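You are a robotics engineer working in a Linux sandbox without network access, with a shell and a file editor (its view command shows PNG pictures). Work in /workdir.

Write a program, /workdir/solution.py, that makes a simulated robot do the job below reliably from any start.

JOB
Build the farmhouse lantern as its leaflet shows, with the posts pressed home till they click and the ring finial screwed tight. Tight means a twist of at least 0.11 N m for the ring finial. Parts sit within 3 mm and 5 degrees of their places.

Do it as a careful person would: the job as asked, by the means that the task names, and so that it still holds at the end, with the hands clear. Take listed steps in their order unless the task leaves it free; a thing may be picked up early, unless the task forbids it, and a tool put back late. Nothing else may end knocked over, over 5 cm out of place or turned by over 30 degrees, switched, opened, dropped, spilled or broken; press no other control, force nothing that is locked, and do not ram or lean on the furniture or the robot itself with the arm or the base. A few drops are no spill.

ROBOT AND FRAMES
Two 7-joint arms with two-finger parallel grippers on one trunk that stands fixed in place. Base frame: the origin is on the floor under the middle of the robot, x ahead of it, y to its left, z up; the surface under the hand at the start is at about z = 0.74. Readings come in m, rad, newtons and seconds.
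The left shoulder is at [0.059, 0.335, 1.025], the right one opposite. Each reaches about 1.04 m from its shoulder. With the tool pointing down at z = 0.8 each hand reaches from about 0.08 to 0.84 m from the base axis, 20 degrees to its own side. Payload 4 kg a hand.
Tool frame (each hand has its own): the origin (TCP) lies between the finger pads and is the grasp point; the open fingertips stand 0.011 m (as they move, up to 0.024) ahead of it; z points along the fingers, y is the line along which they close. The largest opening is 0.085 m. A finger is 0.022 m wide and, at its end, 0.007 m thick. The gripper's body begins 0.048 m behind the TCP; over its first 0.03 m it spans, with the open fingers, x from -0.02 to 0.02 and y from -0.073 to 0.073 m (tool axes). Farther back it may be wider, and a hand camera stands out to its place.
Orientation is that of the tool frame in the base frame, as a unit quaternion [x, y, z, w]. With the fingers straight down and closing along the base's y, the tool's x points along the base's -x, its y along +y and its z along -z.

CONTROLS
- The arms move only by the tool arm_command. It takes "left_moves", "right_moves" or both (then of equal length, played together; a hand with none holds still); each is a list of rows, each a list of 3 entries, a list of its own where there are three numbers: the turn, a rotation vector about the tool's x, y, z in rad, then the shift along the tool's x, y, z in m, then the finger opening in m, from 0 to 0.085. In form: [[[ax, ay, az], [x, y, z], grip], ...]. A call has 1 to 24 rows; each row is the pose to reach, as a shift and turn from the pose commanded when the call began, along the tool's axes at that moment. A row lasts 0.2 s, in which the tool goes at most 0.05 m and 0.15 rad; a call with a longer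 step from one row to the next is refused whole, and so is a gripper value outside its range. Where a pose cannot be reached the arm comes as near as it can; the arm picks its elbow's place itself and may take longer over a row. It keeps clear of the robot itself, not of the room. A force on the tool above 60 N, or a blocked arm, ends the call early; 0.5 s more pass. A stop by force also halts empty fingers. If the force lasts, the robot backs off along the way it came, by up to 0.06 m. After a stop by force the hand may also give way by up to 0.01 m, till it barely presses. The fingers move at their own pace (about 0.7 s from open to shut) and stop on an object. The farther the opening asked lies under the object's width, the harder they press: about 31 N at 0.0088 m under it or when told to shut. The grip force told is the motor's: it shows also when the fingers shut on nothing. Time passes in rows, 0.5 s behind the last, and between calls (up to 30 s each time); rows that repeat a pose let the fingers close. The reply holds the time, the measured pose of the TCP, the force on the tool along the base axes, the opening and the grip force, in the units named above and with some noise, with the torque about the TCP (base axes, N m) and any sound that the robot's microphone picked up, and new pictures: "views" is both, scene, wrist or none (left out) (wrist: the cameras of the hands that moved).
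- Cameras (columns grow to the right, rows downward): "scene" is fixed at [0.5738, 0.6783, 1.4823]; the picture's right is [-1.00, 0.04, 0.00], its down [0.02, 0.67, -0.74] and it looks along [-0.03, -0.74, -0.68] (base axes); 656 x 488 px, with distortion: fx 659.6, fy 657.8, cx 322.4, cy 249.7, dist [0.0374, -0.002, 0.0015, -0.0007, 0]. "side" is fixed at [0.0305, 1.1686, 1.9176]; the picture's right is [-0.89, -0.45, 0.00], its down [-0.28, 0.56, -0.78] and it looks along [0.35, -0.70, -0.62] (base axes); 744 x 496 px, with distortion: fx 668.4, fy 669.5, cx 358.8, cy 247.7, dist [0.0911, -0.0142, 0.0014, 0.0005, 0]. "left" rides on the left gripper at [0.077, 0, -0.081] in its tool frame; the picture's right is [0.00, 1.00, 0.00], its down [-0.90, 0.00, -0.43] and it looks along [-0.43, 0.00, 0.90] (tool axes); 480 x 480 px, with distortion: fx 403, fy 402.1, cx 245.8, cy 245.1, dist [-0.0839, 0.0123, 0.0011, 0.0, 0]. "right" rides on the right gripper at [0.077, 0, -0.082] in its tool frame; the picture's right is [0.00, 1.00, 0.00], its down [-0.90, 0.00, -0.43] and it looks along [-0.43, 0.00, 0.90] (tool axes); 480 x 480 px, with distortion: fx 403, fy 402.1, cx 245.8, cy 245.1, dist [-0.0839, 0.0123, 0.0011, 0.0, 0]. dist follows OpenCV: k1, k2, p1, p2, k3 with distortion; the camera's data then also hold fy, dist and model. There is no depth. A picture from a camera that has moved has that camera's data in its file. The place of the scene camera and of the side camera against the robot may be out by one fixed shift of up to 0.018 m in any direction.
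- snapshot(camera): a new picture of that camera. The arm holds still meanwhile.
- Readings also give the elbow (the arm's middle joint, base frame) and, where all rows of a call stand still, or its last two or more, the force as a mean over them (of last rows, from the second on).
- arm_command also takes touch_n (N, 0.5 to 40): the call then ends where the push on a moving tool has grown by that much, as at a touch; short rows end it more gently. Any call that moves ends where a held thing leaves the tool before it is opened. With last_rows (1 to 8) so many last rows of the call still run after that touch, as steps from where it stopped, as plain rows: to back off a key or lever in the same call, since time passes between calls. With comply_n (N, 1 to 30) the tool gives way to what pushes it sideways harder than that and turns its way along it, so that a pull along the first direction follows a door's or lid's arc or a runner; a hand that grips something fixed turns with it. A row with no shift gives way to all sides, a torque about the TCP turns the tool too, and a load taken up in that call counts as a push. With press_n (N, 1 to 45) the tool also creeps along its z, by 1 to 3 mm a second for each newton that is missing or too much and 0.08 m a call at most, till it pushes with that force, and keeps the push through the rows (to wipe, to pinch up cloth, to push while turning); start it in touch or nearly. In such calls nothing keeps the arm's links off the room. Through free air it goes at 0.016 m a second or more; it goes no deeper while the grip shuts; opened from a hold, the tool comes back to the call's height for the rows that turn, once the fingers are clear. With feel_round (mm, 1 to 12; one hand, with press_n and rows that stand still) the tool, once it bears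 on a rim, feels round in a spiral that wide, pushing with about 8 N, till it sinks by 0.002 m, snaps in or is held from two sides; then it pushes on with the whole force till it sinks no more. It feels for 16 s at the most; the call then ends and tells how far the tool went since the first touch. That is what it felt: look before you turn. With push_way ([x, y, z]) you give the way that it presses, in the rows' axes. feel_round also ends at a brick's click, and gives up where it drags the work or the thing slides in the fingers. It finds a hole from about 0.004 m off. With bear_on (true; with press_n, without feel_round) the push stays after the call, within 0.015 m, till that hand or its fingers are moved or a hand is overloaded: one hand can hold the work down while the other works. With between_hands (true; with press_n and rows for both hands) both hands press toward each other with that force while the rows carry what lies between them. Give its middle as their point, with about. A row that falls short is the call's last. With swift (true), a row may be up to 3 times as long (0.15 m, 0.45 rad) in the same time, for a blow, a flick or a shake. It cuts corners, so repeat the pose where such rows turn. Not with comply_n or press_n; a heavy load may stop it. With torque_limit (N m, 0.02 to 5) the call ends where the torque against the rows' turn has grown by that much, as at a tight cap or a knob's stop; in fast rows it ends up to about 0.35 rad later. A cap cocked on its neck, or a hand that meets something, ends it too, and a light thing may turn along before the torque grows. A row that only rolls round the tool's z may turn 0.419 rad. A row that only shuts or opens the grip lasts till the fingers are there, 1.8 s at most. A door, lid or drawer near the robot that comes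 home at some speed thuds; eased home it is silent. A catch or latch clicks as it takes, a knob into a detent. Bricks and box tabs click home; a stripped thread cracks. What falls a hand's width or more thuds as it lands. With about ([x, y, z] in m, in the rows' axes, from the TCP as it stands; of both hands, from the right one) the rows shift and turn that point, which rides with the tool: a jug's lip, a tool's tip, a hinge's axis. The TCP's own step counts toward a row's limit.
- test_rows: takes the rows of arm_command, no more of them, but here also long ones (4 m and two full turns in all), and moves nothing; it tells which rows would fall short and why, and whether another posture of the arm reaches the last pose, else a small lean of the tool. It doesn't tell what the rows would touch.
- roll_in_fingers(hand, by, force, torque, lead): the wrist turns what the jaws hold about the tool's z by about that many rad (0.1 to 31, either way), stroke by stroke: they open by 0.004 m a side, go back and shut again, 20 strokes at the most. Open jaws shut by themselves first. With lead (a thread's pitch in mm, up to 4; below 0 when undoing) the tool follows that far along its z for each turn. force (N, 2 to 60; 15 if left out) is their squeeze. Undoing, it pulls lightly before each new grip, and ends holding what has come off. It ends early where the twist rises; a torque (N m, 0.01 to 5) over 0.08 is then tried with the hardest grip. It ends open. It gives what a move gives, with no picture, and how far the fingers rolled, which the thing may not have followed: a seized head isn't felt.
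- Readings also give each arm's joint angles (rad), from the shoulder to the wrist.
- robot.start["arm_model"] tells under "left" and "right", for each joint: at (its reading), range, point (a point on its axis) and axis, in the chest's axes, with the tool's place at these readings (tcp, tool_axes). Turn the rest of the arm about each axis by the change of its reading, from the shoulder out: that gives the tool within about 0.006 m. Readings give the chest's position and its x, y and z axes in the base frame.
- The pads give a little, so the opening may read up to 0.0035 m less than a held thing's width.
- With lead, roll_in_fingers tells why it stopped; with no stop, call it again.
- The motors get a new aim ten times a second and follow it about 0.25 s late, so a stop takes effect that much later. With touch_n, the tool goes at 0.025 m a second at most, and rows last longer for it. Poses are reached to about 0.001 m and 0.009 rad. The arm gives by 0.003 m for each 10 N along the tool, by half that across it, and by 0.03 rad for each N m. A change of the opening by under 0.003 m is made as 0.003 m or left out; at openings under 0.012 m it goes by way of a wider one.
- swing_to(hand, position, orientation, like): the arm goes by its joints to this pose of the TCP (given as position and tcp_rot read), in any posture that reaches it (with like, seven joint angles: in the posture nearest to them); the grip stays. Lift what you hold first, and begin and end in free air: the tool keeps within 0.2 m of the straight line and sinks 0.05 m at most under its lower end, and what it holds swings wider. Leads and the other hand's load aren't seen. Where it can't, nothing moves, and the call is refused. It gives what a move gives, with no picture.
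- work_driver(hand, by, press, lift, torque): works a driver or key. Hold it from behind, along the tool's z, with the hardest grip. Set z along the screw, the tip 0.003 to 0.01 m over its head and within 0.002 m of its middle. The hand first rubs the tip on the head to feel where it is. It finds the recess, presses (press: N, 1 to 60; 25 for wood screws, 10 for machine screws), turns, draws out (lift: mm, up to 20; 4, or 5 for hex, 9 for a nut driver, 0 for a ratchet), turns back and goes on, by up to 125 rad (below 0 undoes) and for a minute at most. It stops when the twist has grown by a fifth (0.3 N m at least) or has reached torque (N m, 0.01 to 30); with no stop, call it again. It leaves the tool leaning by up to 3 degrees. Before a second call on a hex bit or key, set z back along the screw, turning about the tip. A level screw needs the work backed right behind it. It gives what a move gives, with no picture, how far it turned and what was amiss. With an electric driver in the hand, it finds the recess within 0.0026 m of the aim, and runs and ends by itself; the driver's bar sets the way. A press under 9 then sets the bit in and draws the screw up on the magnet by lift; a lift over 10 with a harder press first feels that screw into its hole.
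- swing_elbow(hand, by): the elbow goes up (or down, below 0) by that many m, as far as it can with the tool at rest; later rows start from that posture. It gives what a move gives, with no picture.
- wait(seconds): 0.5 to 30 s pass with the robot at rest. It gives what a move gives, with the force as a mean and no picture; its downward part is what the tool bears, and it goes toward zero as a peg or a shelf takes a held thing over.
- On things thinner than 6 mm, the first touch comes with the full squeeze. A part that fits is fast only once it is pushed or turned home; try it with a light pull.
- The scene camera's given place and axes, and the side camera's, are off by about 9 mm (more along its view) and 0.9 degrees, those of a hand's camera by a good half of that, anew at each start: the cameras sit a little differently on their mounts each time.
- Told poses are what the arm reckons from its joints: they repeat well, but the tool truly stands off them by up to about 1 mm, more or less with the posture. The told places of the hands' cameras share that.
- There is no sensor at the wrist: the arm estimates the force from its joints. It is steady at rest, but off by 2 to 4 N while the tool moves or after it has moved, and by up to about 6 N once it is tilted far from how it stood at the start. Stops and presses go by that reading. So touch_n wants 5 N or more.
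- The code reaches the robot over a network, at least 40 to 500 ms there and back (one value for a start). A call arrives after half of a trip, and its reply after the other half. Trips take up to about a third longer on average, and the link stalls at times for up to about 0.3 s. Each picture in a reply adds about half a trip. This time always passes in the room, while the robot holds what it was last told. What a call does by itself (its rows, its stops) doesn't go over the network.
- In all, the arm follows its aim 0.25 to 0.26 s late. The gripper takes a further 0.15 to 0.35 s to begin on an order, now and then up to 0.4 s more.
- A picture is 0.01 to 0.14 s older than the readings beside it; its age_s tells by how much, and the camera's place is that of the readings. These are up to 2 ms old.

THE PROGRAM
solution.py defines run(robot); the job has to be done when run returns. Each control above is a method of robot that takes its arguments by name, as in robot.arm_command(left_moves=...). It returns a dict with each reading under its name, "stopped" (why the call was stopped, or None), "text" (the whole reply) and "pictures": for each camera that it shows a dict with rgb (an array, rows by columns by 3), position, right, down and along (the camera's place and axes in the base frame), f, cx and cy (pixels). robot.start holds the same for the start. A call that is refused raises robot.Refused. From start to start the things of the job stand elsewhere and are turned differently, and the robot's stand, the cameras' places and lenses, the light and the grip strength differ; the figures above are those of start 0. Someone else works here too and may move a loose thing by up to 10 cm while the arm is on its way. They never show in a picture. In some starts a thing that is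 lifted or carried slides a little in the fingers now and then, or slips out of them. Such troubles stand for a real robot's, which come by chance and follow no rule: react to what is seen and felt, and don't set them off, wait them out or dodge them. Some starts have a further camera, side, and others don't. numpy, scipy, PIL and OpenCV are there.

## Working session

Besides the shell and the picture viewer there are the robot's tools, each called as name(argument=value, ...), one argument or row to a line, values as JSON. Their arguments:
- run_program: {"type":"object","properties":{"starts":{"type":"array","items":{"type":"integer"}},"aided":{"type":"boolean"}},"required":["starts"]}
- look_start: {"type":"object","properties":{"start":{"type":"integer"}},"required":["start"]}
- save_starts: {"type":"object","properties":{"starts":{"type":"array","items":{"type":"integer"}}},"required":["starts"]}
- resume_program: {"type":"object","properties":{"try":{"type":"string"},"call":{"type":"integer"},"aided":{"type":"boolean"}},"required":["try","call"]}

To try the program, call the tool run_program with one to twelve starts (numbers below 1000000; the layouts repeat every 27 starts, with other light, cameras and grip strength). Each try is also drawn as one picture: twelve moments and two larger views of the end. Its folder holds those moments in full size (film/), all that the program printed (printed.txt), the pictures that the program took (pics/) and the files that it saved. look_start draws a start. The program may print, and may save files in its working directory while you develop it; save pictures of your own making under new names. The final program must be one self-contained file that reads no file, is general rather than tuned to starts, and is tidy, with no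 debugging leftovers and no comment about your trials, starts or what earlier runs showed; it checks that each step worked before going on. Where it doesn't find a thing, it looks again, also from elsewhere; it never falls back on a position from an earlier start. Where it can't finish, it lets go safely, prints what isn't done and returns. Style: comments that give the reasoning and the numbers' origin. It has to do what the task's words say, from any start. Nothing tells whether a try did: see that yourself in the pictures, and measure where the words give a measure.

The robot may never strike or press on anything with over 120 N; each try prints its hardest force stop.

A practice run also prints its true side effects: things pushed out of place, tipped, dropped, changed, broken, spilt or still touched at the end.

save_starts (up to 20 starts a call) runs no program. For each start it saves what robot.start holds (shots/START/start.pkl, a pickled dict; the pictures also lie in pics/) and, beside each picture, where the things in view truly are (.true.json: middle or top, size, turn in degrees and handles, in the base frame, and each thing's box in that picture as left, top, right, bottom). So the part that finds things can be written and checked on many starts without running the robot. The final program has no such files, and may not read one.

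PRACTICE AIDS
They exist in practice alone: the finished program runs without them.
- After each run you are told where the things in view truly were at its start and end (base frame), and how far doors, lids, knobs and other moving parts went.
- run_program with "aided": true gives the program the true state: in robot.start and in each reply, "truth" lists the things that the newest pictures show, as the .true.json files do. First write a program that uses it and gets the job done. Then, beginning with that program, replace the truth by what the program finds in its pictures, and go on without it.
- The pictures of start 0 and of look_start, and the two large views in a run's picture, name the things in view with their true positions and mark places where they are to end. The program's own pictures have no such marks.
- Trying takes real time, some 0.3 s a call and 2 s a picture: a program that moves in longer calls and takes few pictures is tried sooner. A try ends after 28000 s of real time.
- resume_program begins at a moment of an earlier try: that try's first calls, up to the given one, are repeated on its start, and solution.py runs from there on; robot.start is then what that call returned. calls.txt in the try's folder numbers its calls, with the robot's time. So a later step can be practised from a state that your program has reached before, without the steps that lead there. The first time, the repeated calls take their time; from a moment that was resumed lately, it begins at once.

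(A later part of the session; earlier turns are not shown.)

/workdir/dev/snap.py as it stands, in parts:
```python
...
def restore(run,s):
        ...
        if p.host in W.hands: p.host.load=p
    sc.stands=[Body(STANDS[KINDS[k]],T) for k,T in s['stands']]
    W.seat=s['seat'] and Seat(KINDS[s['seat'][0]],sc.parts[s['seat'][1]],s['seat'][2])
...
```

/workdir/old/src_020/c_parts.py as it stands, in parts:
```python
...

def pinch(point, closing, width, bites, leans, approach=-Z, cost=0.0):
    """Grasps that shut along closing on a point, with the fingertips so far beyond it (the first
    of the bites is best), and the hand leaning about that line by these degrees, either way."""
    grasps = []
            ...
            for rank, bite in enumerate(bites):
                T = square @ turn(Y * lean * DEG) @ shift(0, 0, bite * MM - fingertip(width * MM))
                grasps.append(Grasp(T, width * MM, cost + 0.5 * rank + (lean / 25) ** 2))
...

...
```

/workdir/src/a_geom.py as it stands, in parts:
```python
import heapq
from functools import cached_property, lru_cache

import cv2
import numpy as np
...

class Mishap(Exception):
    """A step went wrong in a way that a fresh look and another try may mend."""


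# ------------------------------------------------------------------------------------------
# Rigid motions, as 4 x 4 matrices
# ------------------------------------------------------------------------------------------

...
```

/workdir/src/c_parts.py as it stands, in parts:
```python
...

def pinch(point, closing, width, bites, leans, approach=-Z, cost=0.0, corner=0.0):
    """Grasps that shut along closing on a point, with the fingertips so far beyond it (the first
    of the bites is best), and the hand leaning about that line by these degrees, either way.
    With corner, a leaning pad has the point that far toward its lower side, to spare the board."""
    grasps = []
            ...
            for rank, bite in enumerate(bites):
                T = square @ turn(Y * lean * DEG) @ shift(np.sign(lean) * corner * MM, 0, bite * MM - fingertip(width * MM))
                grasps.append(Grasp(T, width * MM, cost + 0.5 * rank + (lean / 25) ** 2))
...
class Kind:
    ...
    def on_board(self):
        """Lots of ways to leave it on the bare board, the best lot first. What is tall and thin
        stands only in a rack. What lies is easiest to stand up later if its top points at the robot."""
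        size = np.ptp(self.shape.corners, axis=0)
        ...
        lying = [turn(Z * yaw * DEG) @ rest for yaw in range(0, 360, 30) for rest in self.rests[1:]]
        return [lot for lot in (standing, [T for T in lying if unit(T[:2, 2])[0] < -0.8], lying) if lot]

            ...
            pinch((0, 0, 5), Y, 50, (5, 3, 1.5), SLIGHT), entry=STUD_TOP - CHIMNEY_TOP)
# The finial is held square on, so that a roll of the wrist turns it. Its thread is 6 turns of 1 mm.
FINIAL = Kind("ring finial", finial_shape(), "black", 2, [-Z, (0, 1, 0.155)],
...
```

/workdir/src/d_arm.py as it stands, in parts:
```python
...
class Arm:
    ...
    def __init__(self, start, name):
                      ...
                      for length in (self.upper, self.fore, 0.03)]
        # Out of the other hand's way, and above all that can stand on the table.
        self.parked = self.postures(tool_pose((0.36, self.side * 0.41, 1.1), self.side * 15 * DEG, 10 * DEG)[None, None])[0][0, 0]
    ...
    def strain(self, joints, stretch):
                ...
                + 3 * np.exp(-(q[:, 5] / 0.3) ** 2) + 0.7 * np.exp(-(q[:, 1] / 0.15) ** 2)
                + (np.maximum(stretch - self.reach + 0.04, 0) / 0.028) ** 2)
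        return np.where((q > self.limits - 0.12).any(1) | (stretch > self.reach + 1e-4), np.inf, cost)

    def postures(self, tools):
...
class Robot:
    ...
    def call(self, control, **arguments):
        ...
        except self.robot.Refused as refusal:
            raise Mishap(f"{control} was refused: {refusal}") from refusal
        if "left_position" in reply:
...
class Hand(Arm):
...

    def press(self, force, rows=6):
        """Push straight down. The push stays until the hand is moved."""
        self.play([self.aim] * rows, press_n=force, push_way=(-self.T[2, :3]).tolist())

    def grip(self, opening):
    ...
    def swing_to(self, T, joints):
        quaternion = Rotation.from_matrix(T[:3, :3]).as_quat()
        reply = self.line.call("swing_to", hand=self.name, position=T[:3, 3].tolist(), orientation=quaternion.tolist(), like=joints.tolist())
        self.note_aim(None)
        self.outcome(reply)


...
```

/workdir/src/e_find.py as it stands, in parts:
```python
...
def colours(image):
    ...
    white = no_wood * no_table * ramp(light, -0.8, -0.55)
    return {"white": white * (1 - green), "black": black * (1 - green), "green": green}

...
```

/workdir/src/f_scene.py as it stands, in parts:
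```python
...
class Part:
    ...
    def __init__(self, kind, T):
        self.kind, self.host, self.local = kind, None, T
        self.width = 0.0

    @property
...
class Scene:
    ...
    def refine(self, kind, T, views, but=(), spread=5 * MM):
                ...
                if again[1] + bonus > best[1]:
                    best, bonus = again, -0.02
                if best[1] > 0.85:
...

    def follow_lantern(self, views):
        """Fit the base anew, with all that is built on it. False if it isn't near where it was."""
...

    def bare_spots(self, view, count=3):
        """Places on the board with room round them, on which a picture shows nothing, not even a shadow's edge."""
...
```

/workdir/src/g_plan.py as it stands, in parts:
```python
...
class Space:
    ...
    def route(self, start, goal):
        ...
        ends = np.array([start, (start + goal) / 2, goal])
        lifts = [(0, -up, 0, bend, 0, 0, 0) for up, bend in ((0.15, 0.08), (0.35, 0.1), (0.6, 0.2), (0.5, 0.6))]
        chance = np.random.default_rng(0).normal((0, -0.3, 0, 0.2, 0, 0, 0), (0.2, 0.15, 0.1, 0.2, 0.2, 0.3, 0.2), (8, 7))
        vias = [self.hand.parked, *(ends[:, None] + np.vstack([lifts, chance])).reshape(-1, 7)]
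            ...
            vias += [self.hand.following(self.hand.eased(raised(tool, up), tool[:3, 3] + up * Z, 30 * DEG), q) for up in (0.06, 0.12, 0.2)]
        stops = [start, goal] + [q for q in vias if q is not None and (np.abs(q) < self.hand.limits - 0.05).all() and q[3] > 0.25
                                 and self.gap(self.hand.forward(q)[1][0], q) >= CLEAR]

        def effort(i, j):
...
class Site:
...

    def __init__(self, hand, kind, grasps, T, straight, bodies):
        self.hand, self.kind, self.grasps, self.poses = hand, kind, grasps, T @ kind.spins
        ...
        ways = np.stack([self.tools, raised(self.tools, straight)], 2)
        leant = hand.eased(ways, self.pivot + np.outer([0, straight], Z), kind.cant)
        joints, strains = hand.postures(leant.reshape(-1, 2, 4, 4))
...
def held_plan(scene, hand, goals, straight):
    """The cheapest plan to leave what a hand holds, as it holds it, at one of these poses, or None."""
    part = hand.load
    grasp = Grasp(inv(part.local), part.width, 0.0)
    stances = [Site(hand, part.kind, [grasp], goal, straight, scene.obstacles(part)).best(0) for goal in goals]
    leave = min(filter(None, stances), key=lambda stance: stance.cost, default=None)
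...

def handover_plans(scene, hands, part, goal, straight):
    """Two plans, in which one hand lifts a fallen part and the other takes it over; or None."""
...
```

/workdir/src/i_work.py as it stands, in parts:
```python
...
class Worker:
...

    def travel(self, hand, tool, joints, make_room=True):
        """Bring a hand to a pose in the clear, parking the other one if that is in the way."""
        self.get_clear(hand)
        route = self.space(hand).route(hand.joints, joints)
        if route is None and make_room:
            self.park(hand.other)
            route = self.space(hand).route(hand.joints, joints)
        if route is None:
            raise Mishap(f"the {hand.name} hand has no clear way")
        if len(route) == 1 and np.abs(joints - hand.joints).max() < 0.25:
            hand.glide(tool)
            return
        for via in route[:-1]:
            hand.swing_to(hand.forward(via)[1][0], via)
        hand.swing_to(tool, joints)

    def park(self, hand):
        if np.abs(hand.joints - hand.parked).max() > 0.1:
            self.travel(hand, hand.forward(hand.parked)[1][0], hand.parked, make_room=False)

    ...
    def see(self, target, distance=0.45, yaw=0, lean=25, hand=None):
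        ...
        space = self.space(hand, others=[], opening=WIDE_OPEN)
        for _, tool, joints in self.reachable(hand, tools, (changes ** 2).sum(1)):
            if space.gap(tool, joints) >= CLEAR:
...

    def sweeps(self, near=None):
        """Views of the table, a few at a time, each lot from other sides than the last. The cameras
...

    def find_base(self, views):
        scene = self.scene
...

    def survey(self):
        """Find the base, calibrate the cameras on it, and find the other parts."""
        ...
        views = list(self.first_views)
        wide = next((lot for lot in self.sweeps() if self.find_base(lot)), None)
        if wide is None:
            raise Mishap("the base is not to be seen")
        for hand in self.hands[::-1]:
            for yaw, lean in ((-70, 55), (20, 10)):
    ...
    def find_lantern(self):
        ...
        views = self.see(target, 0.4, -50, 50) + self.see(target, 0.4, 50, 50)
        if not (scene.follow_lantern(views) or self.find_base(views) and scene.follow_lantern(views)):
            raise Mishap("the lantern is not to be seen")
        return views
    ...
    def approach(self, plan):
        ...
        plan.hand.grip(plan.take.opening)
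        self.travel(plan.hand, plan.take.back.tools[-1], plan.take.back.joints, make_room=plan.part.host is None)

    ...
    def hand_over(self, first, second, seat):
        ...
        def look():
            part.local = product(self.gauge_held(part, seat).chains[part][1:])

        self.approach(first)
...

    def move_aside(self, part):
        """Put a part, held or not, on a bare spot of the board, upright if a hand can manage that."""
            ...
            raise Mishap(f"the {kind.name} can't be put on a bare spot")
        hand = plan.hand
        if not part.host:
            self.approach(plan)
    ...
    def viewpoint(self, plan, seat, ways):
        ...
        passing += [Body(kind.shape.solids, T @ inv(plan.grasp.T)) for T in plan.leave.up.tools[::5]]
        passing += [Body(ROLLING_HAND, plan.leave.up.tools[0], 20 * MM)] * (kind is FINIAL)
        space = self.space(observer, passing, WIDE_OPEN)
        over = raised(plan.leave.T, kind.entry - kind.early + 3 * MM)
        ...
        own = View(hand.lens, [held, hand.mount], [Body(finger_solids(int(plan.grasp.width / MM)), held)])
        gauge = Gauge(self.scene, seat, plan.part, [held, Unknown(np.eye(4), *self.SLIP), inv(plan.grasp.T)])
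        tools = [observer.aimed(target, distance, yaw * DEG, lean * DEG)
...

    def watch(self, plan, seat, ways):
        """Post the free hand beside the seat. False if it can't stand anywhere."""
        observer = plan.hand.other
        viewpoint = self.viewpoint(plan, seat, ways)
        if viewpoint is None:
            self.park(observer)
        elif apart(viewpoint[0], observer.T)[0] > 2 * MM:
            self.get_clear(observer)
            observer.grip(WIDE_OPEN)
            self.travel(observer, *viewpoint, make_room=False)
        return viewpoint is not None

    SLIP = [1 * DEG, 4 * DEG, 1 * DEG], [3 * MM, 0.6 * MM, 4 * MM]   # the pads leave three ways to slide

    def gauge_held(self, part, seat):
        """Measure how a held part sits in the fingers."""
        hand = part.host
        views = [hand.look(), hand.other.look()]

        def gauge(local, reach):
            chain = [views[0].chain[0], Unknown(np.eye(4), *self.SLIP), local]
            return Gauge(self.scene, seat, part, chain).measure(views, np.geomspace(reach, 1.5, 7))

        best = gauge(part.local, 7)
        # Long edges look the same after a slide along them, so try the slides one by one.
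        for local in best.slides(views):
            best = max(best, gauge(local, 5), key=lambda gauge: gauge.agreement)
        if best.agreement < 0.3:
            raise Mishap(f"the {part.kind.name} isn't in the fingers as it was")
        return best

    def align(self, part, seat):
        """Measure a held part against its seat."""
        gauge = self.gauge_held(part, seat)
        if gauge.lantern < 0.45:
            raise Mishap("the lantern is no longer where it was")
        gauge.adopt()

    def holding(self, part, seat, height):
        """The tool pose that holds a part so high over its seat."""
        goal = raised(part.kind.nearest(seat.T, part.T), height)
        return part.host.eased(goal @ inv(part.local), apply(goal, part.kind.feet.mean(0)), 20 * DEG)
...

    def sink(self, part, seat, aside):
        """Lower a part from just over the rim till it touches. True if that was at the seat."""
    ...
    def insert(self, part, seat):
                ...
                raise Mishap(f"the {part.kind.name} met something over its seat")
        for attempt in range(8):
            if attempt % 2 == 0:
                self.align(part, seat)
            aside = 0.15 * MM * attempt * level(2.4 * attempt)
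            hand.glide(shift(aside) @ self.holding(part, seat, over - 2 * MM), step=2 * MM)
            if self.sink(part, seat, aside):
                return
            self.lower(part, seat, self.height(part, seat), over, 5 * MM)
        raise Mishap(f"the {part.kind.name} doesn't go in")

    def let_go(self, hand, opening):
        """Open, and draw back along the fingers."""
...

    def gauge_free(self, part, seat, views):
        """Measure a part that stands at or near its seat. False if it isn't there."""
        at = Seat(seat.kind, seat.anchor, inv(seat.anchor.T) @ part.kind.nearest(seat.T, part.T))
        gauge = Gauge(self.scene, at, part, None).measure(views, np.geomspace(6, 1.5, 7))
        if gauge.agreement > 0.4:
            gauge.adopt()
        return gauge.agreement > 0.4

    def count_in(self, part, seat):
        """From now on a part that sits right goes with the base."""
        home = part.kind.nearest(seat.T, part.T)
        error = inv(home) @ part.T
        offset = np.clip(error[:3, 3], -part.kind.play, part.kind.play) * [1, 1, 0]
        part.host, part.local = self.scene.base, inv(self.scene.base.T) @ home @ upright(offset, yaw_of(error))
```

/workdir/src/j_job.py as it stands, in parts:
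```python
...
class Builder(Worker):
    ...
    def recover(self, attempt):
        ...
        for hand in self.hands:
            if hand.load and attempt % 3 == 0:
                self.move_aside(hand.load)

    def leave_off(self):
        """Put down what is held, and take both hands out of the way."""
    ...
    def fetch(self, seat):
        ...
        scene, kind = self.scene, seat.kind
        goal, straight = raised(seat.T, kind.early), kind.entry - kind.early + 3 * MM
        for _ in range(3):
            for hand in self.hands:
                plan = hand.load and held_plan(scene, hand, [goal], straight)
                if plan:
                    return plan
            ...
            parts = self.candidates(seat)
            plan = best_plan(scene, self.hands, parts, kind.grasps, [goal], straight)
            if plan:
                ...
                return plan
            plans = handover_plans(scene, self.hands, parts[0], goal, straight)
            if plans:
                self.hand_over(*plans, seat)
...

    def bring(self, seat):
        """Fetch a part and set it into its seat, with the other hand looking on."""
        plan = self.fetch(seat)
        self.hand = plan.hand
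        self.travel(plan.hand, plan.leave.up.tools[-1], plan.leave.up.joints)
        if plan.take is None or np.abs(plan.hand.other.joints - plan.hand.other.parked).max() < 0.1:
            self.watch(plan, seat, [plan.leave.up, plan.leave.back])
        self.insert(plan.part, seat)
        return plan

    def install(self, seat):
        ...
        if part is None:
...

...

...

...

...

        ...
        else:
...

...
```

```bash
cd /workdir; cp -r src old/src_021; python3 - <<'E'
import re
def sub(f,a,b,n=1):
    s=open(f).read(); assert s.count(a)>=1,(f,a); assert n==0 or s.count(a)==n,(f,a,s.count(a)); open(f,'w').write(s.replace(a,b))
# ---- geometry / arm
sub('src/a_geom.py','''class Mishap(Exception):
    """A step went wrong in a way that a fresh look and another try may mend."""
''','''class Mishap(Exception):
    """A step went wrong in a way that a fresh look and another try may mend."""


class NoWay(Mishap):
    """An arm can't get to where it was to go. Nothing else is amiss."""
''')
f='src/d_arm.py'
sub(f,'''        # Out of the other hand's way''','''        self.refused = []   # postures that the robot wouldn't swing to
        # Out of the other hand's way''')
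sub(f,'''                + (np.maximum(stretch - self.reach + 0.04, 0) / 0.028) ** 2)
''','''                + (np.maximum(stretch - self.reach + 0.04, 0) / 0.028) ** 2
                + sum(1.5 * (np.abs(joints - refused).max(1) < 0.3) for refused in self.refused))
''')
sub(f,'''            raise Mishap(f"{control} was refused: {refusal}") from refusal''','''            raise NoWay(f"{control} was refused: {refusal}") from refusal''')
sub(f,'''        quaternion = Rotation.from_matrix(T[:3, :3]).as_quat()
        reply = self.line.call("swing_to", hand=self.name, position=T[:3, 3].tolist(), orientation=quaternion.tolist(), like=joints.tolist())
        self.note_aim(None)
        self.outcome(reply)
''','''        """The robot refuses a swing that comes near itself. Rows along the same path are never
        refused, but may fall short or end in another posture. True if the swing was made."""
        quaternion = Rotation.from_matrix(T[:3, :3]).as_quat()
        try:
            reply = self.line.call("swing_to", hand=self.name, position=T[:3, 3].tolist(), orientation=quaternion.tolist(), like=joints.tolist())
        except NoWay:
            self.refused.append(joints)
            for stop in [*self.forward(np.linspace(self.joints, joints, 13)[1:-1])[1], T]:
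                self.glide(stop)
                if apart(self.T, stop)[0] > 10 * MM:
                    break
            return False
        self.note_aim(None)
        self.outcome(reply)
        return True
''')
sub(f,'''    def press(self, force, rows=6):
        """Push straight down. The push stays until the hand is moved."""
        self.play([self.aim] * rows, press_n=force, push_way=(-self.T[2, :3]).tolist())
''','''    def press(self, force, rows=6):
        """Push straight down. The push stays until the hand is moved."""
        self.play([self.aim] * rows, press_n=force, push_way=(-self.T[2, :3]).tolist())
''')
# ---- planning
f='src/g_plan.py'
sub(f,'''        lifts = [(0, -up, 0, bend, 0, 0, 0) for up, bend in ((0.15, 0.08), (0.35, 0.1), (0.6, 0.2), (0.5, 0.6))]
''','''        lifts = [(0, -up, 0, bend, 0, 0, 0) for up, bend in ((0, 0), (0.15, 0.08), (0.35, 0.1), (0.6, 0.2), (0.5, 0.5))]
''')
sub(f,'''        stops = [start, goal] + [q for q in vias if q is not None and (np.abs(q) < self.hand.limits - 0.05).all() and q[3] > 0.25
                                 and self.gap(self.hand.forward(q)[1][0], q) >= CLEAR]
''','''        vias = np.array([q for q in vias if q is not None])
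        # swing_to finds no way to a straight wrist, nor to an arm that is folded up against the trunk.
        vias[:, 5], vias[:, 3] = np.copysign(np.maximum(np.abs(vias[:, 5]), 0.5), vias[:, 5]), vias[:, 3].clip(0.3, 2.1)
        stops = [start, goal] + [q for q, tool in zip(vias, self.hand.forward(vias)[1])
                                 if (np.abs(q) < self.hand.limits - 0.05).all() and self.gap(tool, q) >= CLEAR
                                 and all(np.abs(q - refused).max() > 0.2 for refused in self.hand.refused)]
''')
sub(f,'''    def __init__(self, hand, kind, grasps, T, straight, bodies):''','''    def __init__(self, hand, kind, grasps, T, straight, bodies, cant=1):''')
sub(f,'''np.outer([0, straight], Z), kind.cant)''','''np.outer([0, straight], Z), cant * kind.cant)''')
sub(f,'''    """The cheapest plan to leave what a hand holds, as it holds it, at one of these poses, or None."""''',
'''    """The cheapest plan to leave what a hand holds, as it holds it, at one of these poses, or None.
    With no other grip to choose, the part may lean twice as far as usual."""''')
sub(f,'''straight, scene.obstacles(part)).best(0) for goal in goals]''','''straight, scene.obstacles(part), cant=2).best(0) for goal in goals]''')
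sub(f,'''def handover_plans(scene, hands, part, goal, straight):''','''def handover_plans(scene, hands, part, goal, straight):''')
# ---- parts
f='src/c_parts.py'
s=open(f).read()
s=s[:s.index('# The finial is held square on')]+'''# The finial is taken from above by the faces of its ring; where it lies, across the ring, to be
# set on from the side. Lying, it tips by 9 degrees. Its thread begins 1.6 mm inside its foot.
ASTRIDE = pinch((0, 0, 32.3), Y, 6.6, (17,), (0,))
ACROSS = [grasp for skew in (0, 30, -30)
          for grasp in pinch((0, 0, 32.3), apply(turn(Y * skew * DEG), X), 42.6, (4, 3), (0, 9), Y, cost=1 + abs(skew) / 30)]
# With the camera on the side of its foot, the hand would meet the roof.
FINIAL = Kind("ring finial", finial_shape(), "black", 2, [-Z, (0, 1, 0.155)],
              ASTRIDE + [grasp for grasp in ACROSS if grasp.T[2, 0] > 0], [grasp for grasp in ACROSS if grasp.T[2, 0] < 0],
              entry=1.6, play=0.3, cant=4.5)
'''
open(f,'w').write(s)
sub(f,'''def pinch(point, closing, width, bites, leans, approach=-Z, cost=0.0, corner=0.0):
    """Grasps that shut along closing on a point, with the fingertips so far beyond it (the first
    of the bites is best), and the hand leaning about that line by these degrees, either way.
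    With corner, a leaning pad has the point that far toward its lower side, to spare the board."""''',
'''def pinch(point, closing, width, bites, leans, approach=-Z, cost=0.0):
    """Grasps that shut along closing on a point, with the fingertips so far beyond it (the first
    of the bites is best), and the hand leaning about that line by these degrees, either way."""''')
sub(f,"shift(np.sign(lean) * corner * MM, 0, bite","shift(0, 0, bite")
sub(f,'''What lies is easiest to stand up later if its top points at the robot."""''','''What lies is easiest to take again if its top points away from the robot."""''')
sub(f,"unit(T[:2, 2])[0] < -0.8","unit(T[:2, 2])[0] > 0.4")
E
cat tmp/c1.txt
```

```text
021_start109 134 614
021_start111 153 714
021_start115 130 588
```

```bash
cd /workdir; cat > src/h_align.py <<'E'


# ------------------------------------------------------------------------------------------
# Measuring a part against the lantern
# ------------------------------------------------------------------------------------------

class Seat:
    """Where a part belongs: at an offset from the part that carries it."""

    def __init__(self, kind, anchor, offset):
        self.kind, self.anchor, self.offset = kind, anchor, offset

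    @property
    def T(self):
        return self.anchor.T @ self.offset

    @property
    def goals(self):
        """The poses at which a hand may leave the part."""
        return [raised(self.T, self.kind.early)]

    def home(self, T):
        """Of the poses that are right for the part, the one most like this."""
        return self.kind.nearest(self.T, T)

    def error(self, T):
        return inv(self.home(T)) @ T

    def holds(self, T):
        """Whether a part at this pose sits right: within the job's 3 mm and 5 degrees, less what a fit may err."""
        error = self.error(T)
        return norm(error[:2, 3]) < max(2.5 * MM, self.kind.play + 1.5 * MM) and abs(error[2, 3]) < 2.8 * MM and norm(rotvec(error)) < 4.5 * DEG


class Thread(Seat):
    """The start of the stud's thread. It takes the finial at any turn, and leads it down from there."""

    LENGTH, LEAD = 6.1 * MM, 1 * MM

    @property
    def goals(self):
        return [self.T @ turn(Z * yaw * DEG) for yaw in range(0, 180, 15)]

    def home(self, T):
        local = inv(self.T) @ T
        return self.T @ upright(np.clip(local[2, 3], -self.LENGTH, 0) * Z, yaw_of(local))

    def to_go(self, T):
        """How far the finial's foot is above the disc."""
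        return self.LENGTH + (inv(self.T) @ T)[2, 3]


SLIP = [1 * DEG, 4 * DEG, 1 * DEG], [3 * MM, 0.6 * MM, 4 * MM]   # the pads leave three ways to slide


class Gauge:
    """Fits a part and the lantern together to the pictures of both hands. Each camera then
    measures the one against the other, so that errors in its own pose all but cancel, and the
    second camera supplies the depth that the first one lacks. A held part is sought near a
    grip (the tool's pose, and the part's in it); any other near its seat."""

    def __init__(self, scene, seat, part, grip=None):
        self.scene, self.seat, self.part = scene, seat, part
        self.base = Unknown(scene.levelled(scene.base.T), [0.1 * DEG, 0.1 * DEG, 2 * DEG], [3 * MM, 3 * MM, 1.5 * MM])
        self.chains = {scene.base: [self.base]}
        for other in sorted(scene.fitted(POST, FRAME, ROOF, DISC, seat.anchor.kind), key=lambda p: p.T[2, 3]):
            if other is not part:
                play = other.kind.play
                sigmas = [0.1 * DEG, 0.1 * DEG, play / (50 * MM)], [play, play, 0.3 * MM]
                self.chains[other] = self.chains[other.anchor] + [inv(other.anchor.T) @ other.T, Unknown(np.eye(4), *sigmas)]
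        self.seat_chain = self.chains[seat.anchor] + [seat.offset]
        self.chains[part] = ([grip[0], Unknown(np.eye(4), *SLIP), grip[1]] if grip else
                             self.seat_chain + [inv(seat.T) @ seat.home(part.T), Unknown(np.eye(4), 3 * DEG, 3 * MM)])

    @property
    def grip(self):
        return product(self.chains[self.part][1:])

    def sights(self, views, only=None):
        """The sights of each part. The first view's told pose sets the frame."""
        eyes = [backwards(views[0].chain)] + [backwards(shaken(view, 0.15 * DEG, 1.2 * MM)) for view in views[1:]]
        bodies = {part: Body(part.kind.shape.solids, product(self.chains.get(part, [part.T]))) for part in self.scene.parts}
        return {part: [Sight(view, part.kind.shape, eye + chain, [body for p, body in bodies.items() if p is not part])
                       for view, eye in zip(views, eyes)]
                for part, chain in self.chains.items() if only is None or part in only}

    def doubt(self, views):
        """How well these views would tell the part's feet from where they have to go."""
        shown = self.sights(views, [self.part, self.seat.anchor] + self.scene.fitted(POST, DISC))
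        return doubt(sum(shown.values(), []), backwards(self.seat_chain) + self.chains[self.part], self.part.kind.feet)

    def measure(self, views, reach):
        """Fit, and tell how well the part and the lantern agree with the pictures."""
        self.shown = self.sights(views)
        fit(sum(self.shown.values(), []), np.geomspace(reach, 1.5, 7))
        self.agreement = agreement(self.shown[self.part])
        self.lantern = agreement([sight for part, sights in self.shown.items() if part is not self.part for sight in sights])
        return self

    def adopt(self):
        """Take the result over into the scene."""
        self.scene.base.local = self.base.T
        for part, chain in self.chains.items():
            T = product(chain[1:])
            if part is self.part:
                part.local = T if part.host else product(chain)
            elif part.host:
                part.local = upright([*T[:2, 3], part.local[2, 3]], yaw_of(T))


def slid_grips(views, part, grip, count):
    """The grips that fit two views best after a slide between the pads, along them and round
    their middle. Long edges look the same after a slide, so a fit alone would stay where it
    started; here all slides are tried, on the slope of the pictures across the part's edges."""
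    tool = views[0].chain[0]
    down = unit(-tool[2, :3] * [1, 0, 1])
    turns = np.r_[0:12:1.5, 12:45:3, 45:95:5][:None if part.kind is FINIAL else 14] * DEG
    turns = np.r_[-turns[:0:-1], turns]
    moves = np.array([along * down + aside * np.cross(Y, down) for along in np.arange(-9, 36, 1.5) for aside in np.arange(-12, 13, 1.5)]) * MM
    scores = np.zeros((len(turns), len(moves)))
    for view in views:
        eye = inv(view.T) @ tool
        slope = np.dstack([cv2.Sobel(np.log(view.image.mean(2) + 25), -1, *way) / 8 for way in ((1, 0), (0, 1))])
        # The steepest slope nearby, in each of 8 directions.
        maps = [grown(np.abs(slope @ level(k * np.pi / 8)[:2]).astype(np.float32), 2) for k in range(8)]
        maps = np.dstack([np.clip(maps[k] - 0.5 * maps[k - 4], 0, 0.03) for k in range(8)])
        for k, angle in enumerate(turns):
            turned = turn(Y * angle) @ grip
            sight = Sight(view, part.kind.shape, [eye @ shift(10 * MM * down) @ turned])
            if len(sight.samples):
                sight.lay_out()
                some = slice(0, None, len(sight.samples) // 100 + 1)
                pixels = view.pixels(apply(eye, apply(turned, sight.samples[some, :3]) + moves[:, None]))
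                columns, rows = np.rint(pixels).astype(int).clip(0, view.size - 1).transpose(2, 0, 1)
                found = maps[rows, columns, np.rint(heading(sight.normal[some]) * 8 / np.pi).astype(int) % 8] * view.inside(pixels)
                scores[k] += found @ sight.vote[some] / (sight.vote[some].sum() + 8)
    grips = []
    for k, m in zip(*np.unravel_index(np.argsort(-scores, axis=None)[:400], scores.shape)):
        T = shift(moves[m]) @ turn(Y * turns[k]) @ grip
        if all(norm(apply(T, part.kind.shape.corners) - apply(other, part.kind.shape.corners)).max() > 5 * MM for other in grips):
            grips.append(T)
    return grips[:count]
E
python3 - <<'E'
def sub(f,a,b,n=1):
    s=open(f).read(); assert s.count(a)==n,(f,a,s.count(a)); open(f,'w').write(s.replace(a,b))
sub('/workdir/src/f_scene.py','''        self.width = 0.0
''','''        self.width = 0.0      # between the pads, when it was taken
        self.anchor = None    # the part that carries it, once it is fitted
''')
sub('/workdir/dev/snap.py','''    sc.stands=[''','''    for p in sc.fitted():
        under={ROOF:FRAME,DISC:ROOF,FINIAL:ROOF,WREATH:HOLDER,CANDLE:HOLDER}.get(p.kind);p.anchor=sc.fitted(under)[0] if under else sc.base
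    sc.stands=[''')
E
cat > dev/s1.py <<'E'
exec(open('/workdir/dev/snap.py').read())
rng=np.random.default_rng(int(sys.argv[1]));res={}
for run in sys.argv[2:]:
    seen=set()
    for s in snaps(run,'held'):
        if s['n']+2>=len(tape(run)) or tape(run)[s['n']+2][0]!='snapshot': continue
        W=restore(run,s);part=W.part;views=[view_at(W,s['n']+1),view_at(W,s['n']+2)]
        key=(s['part'],round(W.height(part,W.seat)/0.02))
        if key in seen: continue
        seen.add(key)
        tool=views[0].chain[0]
        g=lambda local,reach:Gauge(W.scene,W.seat,part,(tool,local)).measure(views,reach)
        ref=g(part.local,7);down=unit(-tool[2,:3]*[1,0,1])
        if ref.agreement>0.5:
            a,b,c=rng.uniform(4,25),rng.normal()*3,rng.normal()*4
            start=turn(-Y*c*DEG)@shift(-(a*down+b*np.cross(Y,down))*MM)@ref.grip
        else: start=part.local;a=b=c=0
        t=time.time();C=slid_grips(views,part,start,6);t=time.time()-t
        G=[g(c_,4) for c_ in C];first=g(start,7)
        d=[norm(apply(x.grip,part.kind.feet)-apply(ref.grip,part.kind.feet)).max()*1000 for x in G];k=int(np.argmax([x.agreement for x in G]))
        ok=d[k]<1.0
        res.setdefault(part.kind.name,[]).append((ok,next((i for i,x in enumerate(d) if x<1),9)))
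        if not ok: print(run[-3:],s['n'],part.kind.name,f'ref {ref.agreement:.2f} slide {a:.0f} {b:.0f} {c:.0f} first {first.agreement:.2f} best {G[k].agreement:.2f} #{k} off {d[k]:.1f}',np.round(six(G[k].grip@inv(ref.grip)),1),f'{t:.1f}s',flush=True)
for k,v in res.items(): print(k,sum(x[0] for x in v),len(v),''.join(str(x[1]) for x in v))
E
cat tmp/c1.txt; export OMP_NUM_THREADS=1; (python3 dev/s1.py 0 021_start109 > tmp/o1.txt 2>&1 &); python3 dev/s1.py 1 021_start115 > tmp/o2.txt 2>&1; sleep 15; cat tmp/o1.txt tmp/o2.txt
```

```text
021_start109 134 614
021_start111 153 714
021_start115 130 588
021_start116 95 460
109 42 candle holder ref 0.61 slide 4 -2 1 first 0.45 best 0.64 #0 off 2.8 [ 0.4 -4.9  0.2  5.3  0.1 -1.8] 0.3s
109 65 wreath ref 0.86 slide 17 3 -3 first 0.84 best 0.86 #5 off 2.2 [-0.1 -4.4  0.   0.5  0.1  1.6] 0.4s
109 71 wreath ref 0.86 slide 24 -2 0 first 0.24 best 0.86 #5 off 1.5 [-0.2 -2.1 -0.1 -0.1  0.1  1.2] 0.4s
109 428 top frame ref 0.34 slide 0 0 0 first 0.34 best 0.96 #3 off 16.5 [-1.1 -2.7 -0.1 -0.9  0.6 12. ] 0.4s
109 434 top frame ref 0.74 slide 8 4 3 first 0.37 best 0.97 #1 off 2.9 [-0.4 -0.5  0.1  0.2 -0.2  1.9] 0.4s
109 517 ring finial ref 0.37 slide 0 0 0 first 0.37 best 0.80 #3 off 21.1 [ 0.1  0.8  0.2 -4.6  0.1 20.8] 0.5s
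candle holder 1 2 05
wreath 0 2 20
candle 2 2 00
post 8 8 00000000
panel 8 8 00000000
top frame 0 2 99
roof 2 2 00
disc 2 2 13
ring finial 2 3 900
115 62 wreath ref 0.89 slide 5 0 2 first 0.89 best 0.89 #1 off 2.1 [ 0.4  1.4  0.2 -1.2 -0.   2.3] 0.4s
115 89 candle ref 0.77 slide 14 0 -1 first 0.75 best 0.77 #5 off 2.3 [ 0.  -1.  -0.   1.   0.  -2.1] 0.4s
115 427 top frame ref 0.84 slide 17 2 -7 first 0.20 best 0.86 #0 off 1.7 [-0.6  0.8  0.  -0.3 -0.2  0. ] 0.4s
115 533 ring finial ref 0.68 slide 8 1 -0 first 0.55 best 0.75 #0 off 2.0 [-0.1  0.1 -0.3 -2.  -0.   0.2] 0.5s
candle holder 2 2 00
wreath 1 2 04
candle 1 2 00
post 8 8 00000000
panel 8 8 00000000
top frame 1 2 10
roof 2 2 00
disc 2 2 00
ring finial 2 3 009
```

```bash
cd /workdir; python3 - <<'E'
def sub(f,a,b,n=1):
    s=open(f).read(); assert s.count(a)==n,(f,a,s.count(a)); open(f,'w').write(s.replace(a,b))
def cut(f,a,b,new):
    s=open(f).read(); i=s.index(a); j=s.index(b,i) if b else len(s); open(f,'w').write(s[:i]+new+s[j:])
sub('src/e_find.py','''    return {"white": white * (1 - green), "black": black * (1 - green), "green": green}''',
'''    return {"white": white * (1 - green), "black": black * (1 - green), "green": green, "any": np.maximum.reduce([white, black, green])}''')
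f='src/f_scene.py'
sub(f,"best, bonus = again, -0.02","best, bonus = again, -0.06")
cut(f,"    def follow_lantern","    def bare_spots",'''    def lantern_guesses(self, views):
        """Poses from which to fit the lantern: where it was, round about there, since its many
        upright edges can trap a fit, and where its silhouette shows."""
        here, built = self.levelled(self.base.T), [self.base] + self.fitted()
        yield here
        yield from (here @ upright(10 * MM * level(k * np.pi / 3), yaw * DEG) for yaw in (0, -7, 7) for k in range(6))
        shape = Shape()
        for part in built:
            for solid in part.kind.shape.solids:
                shape.solid(apply(inv(self.base.T) @ part.T, solid.corners) / MM)
        kind = Kind("lantern", shape, "any", 4, [-Z])
        yield from self.guesses(kind, self.scans(views, kind, *built), [turn(Z * (yaw_of(here) - np.pi / 4))], here[:3, 3], 0.1)[:12]

    def follow_lantern(self, views):
        """Fit the base anew, with all that is built on it. False if it isn't to be seen."""
        best, found = 0.65, None
        for guess in self.lantern_guesses(views):
            base = Unknown(self.levelled(guess), [0.05 * DEG, 0.05 * DEG, 5 * DEG], [10 * MM, 10 * MM, 1 * MM])
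            chains = {self.base: [base], **{part: [base, part.local] for part in self.fitted()}}
            bodies = {part: Body(part.kind.shape.solids, product(chains.get(part, [part.T]))) for part in self.parts}
            eyes = [backwards(shaken(view)) for view in views]
            sights = [Sight(view, part.kind.shape, eye + chain, [body for p, body in bodies.items() if p is not part])
                      for part, chain in chains.items() if part.kind.colour == "white" for view, eye in zip(views, eyes)]
            fit(sights, np.geomspace(12, 1.5, 8))
            if agreement(sights) > best:
                best, found = agreement(sights), base.T
            if best > 0.8:
                break
        if found is not None:
            self.base.local = found
        return found is not None

''')
f='src/i_work.py'
cut(f,"    def travel(","    def park(",'''    def travel(self, hand, tool, joints, make_room=True):
        """Bring a hand to a pose in the clear, parking the other one if that is in the way."""
        for attempt in range(4):
            self.get_clear(hand)
            route = self.space(hand).route(hand.joints, joints)
            if make_room and (route is None or attempt == 2):
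                self.park(hand.other)
                route = self.space(hand).route(hand.joints, joints)
            if route is None:
                break
            if len(route) == 1 and np.abs(joints - hand.joints).max() < 0.25:
                hand.glide(tool)
            else:
                all(hand.swing_to(T, via) for T, via in zip([*hand.forward(route)[1][:-1], tool], route))
            if np.less(apart(hand.T, tool), (8 * MM, 3 * DEG)).all():
                return
        raise NoWay(f"the {hand.name} hand has no clear way")

''')
cut(f,"        for _, tool, joints in self.reachable(hand, tools, (changes","    def sweeps",'''        clear = (choice for choice in self.reachable(hand, tools, (changes ** 2).sum(1)) if space.gap(*choice[1:]) >= CLEAR)
        for _, tool, joints in islice(clear, 0, 12, 4):
            if self.post(hand, tool, joints):
                return [hand.look()]
        return []

    def post(self, hand, tool, joints, make_room=True):
        """Bring a free hand to a place from which it is to look. False if it can't get there."""
        self.get_clear(hand)
        hand.grip(WIDE_OPEN)
        try:
            self.travel(hand, tool, joints, make_room)
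        except NoWay:
            return False
        return True

''')
cut(f,"    def find_base","    def survey",'')
cut(f,"        wide = next((lot for lot","        for hand in self.hands[::-1]:",'''        scene.parts, scene.base = [], None
        for wide in self.sweeps():
            if found := scene.seek(BASE, wide):
                break
        else:
            raise Mishap("the base is not to be seen")
        scene.base = Part(BASE, found[0])
        scene.parts.append(scene.base)
''')
sub(f,'''        if not (scene.follow_lantern(views) or self.find_base(views) and scene.follow_lantern(views)):
            raise''','''        if not (scene.follow_lantern(views) or scene.follow_lantern(views + self.see(target, 0.55, 0, 15))):
            raise''')
sub(f,"make_room=plan.part.host is None)","make_room=plan.part.host not in self.hands)")
sub(f,'''            part.local = product(self.gauge_held(part, seat).chains[part][1:])
''','''            part.local = self.gauge_held(part, seat, [giver.look(), giver.other.look()]).grip
''')
cut(f,"    def move_aside","        hand = plan.hand\n        if not part.host",'''    def aside_plan(self, part):
        """A plan to put a part on a bare spot of the board, upright if a hand can manage that."""
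        scene, kind = self.scene, part.kind
        for side in sorted((-0.22, 0.0, 0.22), key=lambda side: abs(side - part.T[1, 3] + scene.board[1, 3])):
            spots = [spot for view in self.see(apply(scene.board, (-0.03, side, 0))) for spot in scene.bare_spots(view)]
            for poses in kind.on_board:
                goals = [scene.resting(kind, shift(spot) @ T @ shift(-kind.shape.middle)) for spot in spots for T in poses]
                plan = held_plan(scene, part.host, goals, 10 * MM) if part.host else best_plan(scene, self.hands, [part], kind.lifts, goals, 10 * MM)
                if plan:
                    return plan
        raise NoWay(f"the {kind.name} can't be put on a bare spot")

    def move_aside(self, part):
        """Put a part, held or not, on a bare spot of the board."""
        plan = self.aside_plan(part)
''')
sub(f,'''        passing += [Body(ROLLING_HAND, plan.leave.up.tools[0], 20 * MM)] * (kind is FINIAL)
''','''        passing += [Body(ROLLING_HAND, plan.leave.up.tools[0], 20 * MM)] * (plan.part.host is self.scene.base)
''')
sub(f,"[held, Unknown(np.eye(4), *self.SLIP), inv(plan.grasp.T)])","(held, inv(plan.grasp.T)))")
cut(f,"    def watch(","    def holding(",'''    def watch(self, plan, seat, ways):
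        """Post the free hand beside the seat, or park it if it can't stand anywhere there."""
        observer = plan.hand.other
        for _ in range(3):
            viewpoint = self.viewpoint(plan, seat, ways)
            if viewpoint and (apart(viewpoint[0], observer.T)[0] < 2 * MM or self.post(observer, *viewpoint, make_room=False)):
                return
            if viewpoint:
                observer.refused.append(viewpoint[1])
        self.park(observer)

    def gauge_held(self, part, seat, views):
        """Measure how a held part sits in the fingers. True fits agree by 0.55 to 1, false ones by less."""
        def gauge(grip, reach):
            return Gauge(self.scene, seat, part, (views[0].chain[0], grip)).measure(views, reach)

        best = gauge(part.local, 7)
        if best.agreement < 0.9:
            slid = max((gauge(grip, 4) for grip in slid_grips(views, part, part.local, 5)), key=lambda gauge: gauge.agreement)
            if slid.agreement > best.agreement + 0.05:
                best = gauge(slid.grip, 3)
        if best.agreement < 0.35:
            raise Mishap(f"the {part.kind.name} isn't in the fingers as it was")
        return best

    def align(self, part, seat):
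        """Measure a held part against its seat."""
        views, before = [part.host.look(), part.host.other.look()], self.scene.base.T
        gauge = self.gauge_held(part, seat, views)
        if gauge.lantern < 0.75 and self.scene.follow_lantern(views):
            gauge = self.gauge_held(part, seat, views)
        if gauge.lantern < 0.55 or apart(before, self.scene.base.T)[0] > 15 * MM:
            raise Mishap("the lantern is no longer where it was")
        gauge.adopt()

''')
sub(f,"goal = raised(part.kind.nearest(seat.T, part.T), height)","goal = raised(seat.home(part.T), height)")
cut(f,"    def sink(","    def let_go(",'''    def seated(self, part, seat):
        """Whether a held part is nearer to its seat than to the rim. After a touch the hand gives way by up to 2 mm."""
        kind = part.kind
        return self.height(part, seat) < kind.early + min(0.55 * (kind.entry - kind.early), 4.2 * MM)

    def sink(self, part, seat, aside):
        """Lower a part from just over the rim till it touches: slowly past the rim and onto the seat."""
        kind = part.kind
        stops = np.minimum.accumulate([kind.entry + 2 * MM, kind.entry - 3 * MM, 3 * MM, -4 * MM])
        stops = np.maximum(stops, kind.early) if kind.early else stops
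        for start, end, step in zip(stops, stops[1:], (1 * MM, 5 * MM, 1 * MM)):
            if start > end and self.lower(part, seat, start, end, step, aside * (start > kind.entry)):
                return

    def insert(self, part, seat):
        """Each entry meets the rim with its own chance error, so a second one from a hair to the
        side mostly goes in where the first didn't. A touch that comes too early may also be the
        seat, met by a part that has slid in the fingers, so measure before lifting it again."""
        hand, over, clicks = part.host, part.kind.entry + 4 * MM, self.line.clicks
        hand.glide(self.holding(part, seat, self.height(part, seat)), step=5 * MM)
        stops = np.linspace(self.height(part, seat), over, 4)
        any(self.lower(part, seat, start, end, 5 * MM) for start, end in zip(stops, stops[1:]))
        self.align(part, seat)
        for attempt in range(7):
            if self.height(part, seat) < over - 3 * MM:
                self.lower(part, seat, self.height(part, seat), over, 5 * MM)
            aside = 0.15 * MM * attempt * level(2.4 * attempt)
            hand.glide(shift(aside) @ self.holding(part, seat, over - 2 * MM), step=2 * MM)
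            self.sink(part, seat, aside)
            if self.seated(part, seat) or self.line.clicks > clicks:
                return
            self.align(part, seat)
            if self.seated(part, seat):
                return
        raise Mishap(f"the {part.kind.name} doesn't go in")

''')
cut(f,"    def gauge_free(",None,'''    def gauge_free(self, part, seat, views):
        """Measure a part that stands at or near its seat. False if it isn't there."""
        gauge = Gauge(self.scene, seat, part).measure(views, 6)
        if gauge.lantern < 0.75 and self.scene.follow_lantern(views):
            gauge = Gauge(self.scene, seat, part).measure(views, 6)
        if gauge.agreement > 0.4:
            gauge.adopt()
        return gauge.agreement > 0.4

    def count_in(self, part, seat):
        """From now on a part that sits right goes with the base."""
        error = seat.error(part.T)
        offset = np.clip(error[:3, 3], -part.kind.play, part.kind.play) * [1, 1, 0]
        part.local = inv(self.scene.base.T) @ seat.home(part.T) @ upright(offset, yaw_of(error))
        part.host, part.anchor = self.scene.base, seat.anchor
''')
sub('src/a_geom.py',"from functools import cached_property, lru_cache\n","from functools import cached_property, lru_cache\nfrom itertools import islice\n")
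E
grep -ho "lantern 0\.[0-9]*" runs/021_start{109,115,116,120,124,126,133}/log.txt | sort | uniq -c | head -20; grep -h "follow_lantern" runs/021_start*/log.txt | cut -c1-120 | awk '{print $4}' | sort | uniq -c
```

```text
      1 lantern 0.25
      1 lantern 0.77
      1 lantern 0.78
      1 lantern 0.79
      2 lantern 0.80
      1 lantern 0.82
      2 lantern 0.83
      6 lantern 0.84
      8 lantern 0.85
      7 lantern 0.86
     12 lantern 0.87
     11 lantern 0.88
     27 lantern 0.89
     30 lantern 0.90
     22 lantern 0.91
     24 lantern 0.92
     11 lantern 0.93
     20 lantern 0.94
     19 lantern 0.95
     11 lantern 0.96
     19 False
     55 True
```

```bash
cd /workdir; python3 - <<'E'
def sub(f,a,b,n=1):
    s=open(f).read(); assert s.count(a)==n,(f,a,s.count(a)); open(f,'w').write(s.replace(a,b))
def cut(f,a,b,new):
    s=open(f).read(); i=s.index(a); j=s.index(b,i) if b else len(s); open(f,'w').write(s[:i]+new+s[j:])
f='src/i_work.py'
cut(f,"        self.align(part, seat)\n        for attempt in range(7)","        raise Mishap(f\"the {part.kind.name} doesn't go in",'''        for attempt in range(8):
            self.align(part, seat)
            if not (self.seated(part, seat) or self.line.clicks > clicks):
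                if self.height(part, seat) < over - 3 * MM:
                    self.lower(part, seat, self.height(part, seat), over, 5 * MM)
                aside = 0.15 * MM * attempt * level(2.4 * attempt)
                hand.glide(shift(aside) @ self.holding(part, seat, over - 2 * MM), step=2 * MM)
                self.sink(part, seat, aside)
            if self.seated(part, seat) or self.line.clicks > clicks:
                return
''')
f='src/j_job.py'
sub(f,'''            if hand.load and attempt % 3 == 0:
                self.move_aside(hand.load)
''','''            if hand.load and attempt % 3 == 0:
                with suppress(NoWay):
                    self.move_aside(hand.load)
''')
sub('src/a_geom.py',"import heapq\n","import heapq\nfrom contextlib import suppress\n")
sub(f,'''        goal, straight = raised(seat.T, kind.early), kind.entry - kind.early + 3 * MM
        for _ in range(3):
            for hand in self.hands:
                plan = hand.load and held_plan(scene, hand, [goal], straight)
''','''        straight = kind.entry - kind.early + 3 * MM
        for _ in range(3):
            for hand in self.hands:
                plan = hand.load and hand.load.kind is kind and held_plan(scene, hand, seat.goals, straight)
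''')
sub(f,"kind.grasps, [goal], straight)","kind.grasps, seat.goals, straight)")
sub(f,"            plans = handover_plans(scene, self.hands, parts[0], goal, straight)\n","            plans = kind is not FINIAL and handover_plans(scene, self.hands, parts[0], seat.goals[0], straight)\n")
cut(f,"    def bring(","    def install(",'''    def bring(self, seat):
        """Fetch a part and set it into its seat, with the other hand looking on. If the part has
        slid far in the fingers on the way, the hand needs another stance."""
        for _ in range(3):
            plan = self.fetch(seat)
            hand = self.hand = plan.hand
            self.travel(hand, plan.leave.up.tools[-1], plan.leave.up.joints)
            if plan.take is None or hand.other.is_parked:
                self.watch(plan, seat, [plan.leave.up, plan.leave.back])
            self.align(plan.part, seat)
            if np.less(apart(inv(plan.part.local), plan.grasp.T), (8 * MM, 7 * DEG)).all():
                break
        self.insert(plan.part, seat)
        return plan

''')
sub('src/i_work.py',"        if np.abs(hand.joints - hand.parked).max() > 0.1:\n","        if not hand.is_parked:\n")
sub('src/d_arm.py','''    @property
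    def other(self):''','''    @property
    def is_parked(self):
        return apart(self.T, self.forward(self.parked)[1][0])[0] < 20 * MM

    @property
    def other(self):''')
sub(f,"if norm(off) < 1.6 * MM:","if norm(off) < 1.4 * MM:")
sub(f,"raised(above, -8 * MM), step=1 * MM","raised(above, -16 * MM), step=1 * MM")
cut(f,"    # -- the finial --","    def build(",'''    # -- the finial --

    def clear_round_base(self):
        """Move what lies so near the base that no hand could get at it once the lantern is up."""
        scene = self.scene
        lantern = Body([Solid(box(68, 68, -24, POST_LENGTH + 20), box(25, 25, 200, 220))], scene.base.T)
        bodies = scene.obstacles(*scene.parts) + [lantern]
        for part in [p for p in scene.parts if p.kind in (ROOF, DISC, FINIAL)]:
            sites = (Site(hand, part.kind, part.kind.grasps, part.T, 20 * MM, bodies) for hand in self.hands)
            stances = (site.best(g) for site in sites for g in range(len(site.grasps)))
            if part.host or not any(stance and stance.cost < 6 for stance in stances):
                self.move_aside(part)

    def straddle(self, finial, seat):
        """Lower open fingers over the ring, with the other hand looking on from the side."""
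        plan = best_plan(self.scene, self.hands, [finial], ASTRIDE, [finial.T], 0.0)
        if plan is None:
            raise Mishap("no hand reaches the ring from above")
        self.approach(plan)
        self.watch(plan, seat, [plan.take.back])
        if plan.hand.glide(plan.take.back.tools[0], step=5 * MM, touch_n=TOUCH + 2):
            raise Mishap("the fingers met something on the way to the ring")
        return plan.hand

    def regrip(self, hand, finial, seat):
        """Open, roll the wrist back by half a turn, look how the ring stands, and square up to it."""
        hand.grip(60 * MM)   # the ring is 43 mm across
        hand.note_aim(None)
        if hand.rolled > 25 * DEG:
            hand.roll(-np.pi, 20 * DEG)
        if not self.gauge_free(finial, seat, [hand.look(), hand.other.look()]) or not seat.holds(finial.T):
            self.lose(finial, "the finial doesn't stand on the stud")
        tool = min((seat.home(finial.T) @ grasp.T for grasp in ASTRIDE), key=lambda T: apart(T, hand.T)[1])
        hand.glide(hand.eased(tool, apply(finial.T, FINIAL.shape.middle), 6 * DEG), step=4 * MM, turn_step=0.14)

    STROKE_END = 100 * DEG   # of the wrist's roll, whose ends are at 175 degrees either way

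    def twist(self, hand, force, most, step):
        """Grip the ring, bear down and turn. True if the twist rose by 0.3 N m, or by 0.2 N m from
        one call to the next, since each call counts the rise anew."""
        hand.grip(0.0)
        if not 4 * MM < hand.opening < 10 * MM:
            raise Mishap("the fingers didn't shut on the ring")
        hand.press(force)
        end, slack, stopped = min(hand.rolled + most, self.STROKE_END), hand.reading("moment")[2], False
        while hand.rolled < end - 2 * DEG and not stopped:
            stopped = hand.roll(min(end - hand.rolled, 24 * step), step, press_n=force, torque_limit=0.3)
            stopped = stopped or abs(hand.reading("moment")[2] - slack) > 0.2
        hand.press(7)   # so that the fingers don't dive when they open
        return stopped

    def screw_on(self, seat):
        """Half a turn at a time. While the finial runs free, the fingers stay 12 mm apart and
        drive the ring like a fork, which puts no side load on the loose roof. The lantern would
        turn along at 0.2 N m, so for the last 1.6 mm the hand grips and bears down with 25 N,
        which holds it to about 0.7 N m. The torque reading wanders by 0.1 N m either way, so a
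        rise of 0.3 N m is well over the 0.11 N m asked for, and well under the 0.8 N m that the
        thread bears. Tight is two such stops in a row, with the foot down on the disc."""
        finial = (self.scene.fitted(FINIAL) or [self.install(seat)])[0]
        hand, stops, to_go = self.straddle(finial, seat), 0, seat.LENGTH
        for stroke in range(24):
            self.regrip(hand, finial, seat)
            seen, start = seat.to_go(finial.T), hand.rolled
            started, to_go = seen < seat.LENGTH - 0.7 * MM, min(to_go, seen)
            if stops == 2 and seen < 1 * MM:
                self.get_clear(hand)
                return
            if stops == 2 or stroke > 4 and not started:
                break
            if started and to_go > 1.6 * MM:
                hand.grip(12 * MM)
                hand.roll(self.STROKE_END - start, 12 * DEG)
                lag = 13 * DEG
            else:
                stopped = self.twist(hand, 25 if started else 7, *((30 * DEG, 2 * DEG) if stops else (2 * np.pi, 5 * DEG)))
                stops, lag = stops + 1 if stopped else 0, 0.0
            turned = max(hand.rolled - start - lag, 0.0)
            sunk = seat.LEAD * turned / (2 * np.pi)
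            finial.local, to_go = finial.local @ upright(-sunk * Z, -turned), to_go - sunk * started
        if not started:
            # It only stands on the stud's tip, so it can be lifted off and set on anew.
            self.close_on(Plan(hand, finial, ASTRIDE[0], Stance(hand.T @ inv(ASTRIDE[0].T), 30 * MM, None, None, 0.0), None), lambda: None)
        raise Mishap("the finial isn't tight")

''')
sub(f,'''        try:
            self.persist("standing the finial up", self.stand_finial_up, tries=3)
        except Unfinished:
            print("The finial stays where it is for now.")
''','''        with suppress(Unfinished):
            self.persist("making room round the base", self.clear_round_base, tries=3)
''')
sub(f,'''            self.persist(f"pressing post {number} home", self.press_home, post, clicks)
''','''            self.persist(f"pressing post {number} home", self.press_home, post, clicks)
''')
sub(f,"self.seat = Seat(FINIAL, roof, shift((CHIMNEY_TOP + 10) * MM * Z))","self.seat = Thread(FINIAL, roof, shift(((CHIMNEY_TOP + 10) * MM + Thread.LENGTH) * Z))")
E
sed -n '/def recover/,/def leave_off/p' src/j_job.py
```

```text
    def recover(self, attempt):
        """Find out how things stand now."""
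        scene = self.scene
        for hand in self.hands:
            if hand.load and hand.opening < hand.load.width - 4.5 * MM:
                self.strike(hand.load)
        scene.wary = scene.base is None or bool(scene.missing())
        for hand in self.hands:
            self.get_clear(hand)
        if self.seat is None:
            return
        views = self.find_lantern()
        if self.seat.kind in scene.missing():
            part = Part(self.seat.kind, self.seat.T)
            scene.parts.append(part)
            if not self.gauge_free(part, self.seat, views):
                scene.parts.remove(part)
        self.search(scene.last_seen)
        for hand in self.hands:
            if hand.load and attempt % 3 == 0:
                with suppress(NoWay):
                    self.move_aside(hand.load)

    def leave_off(self):
```

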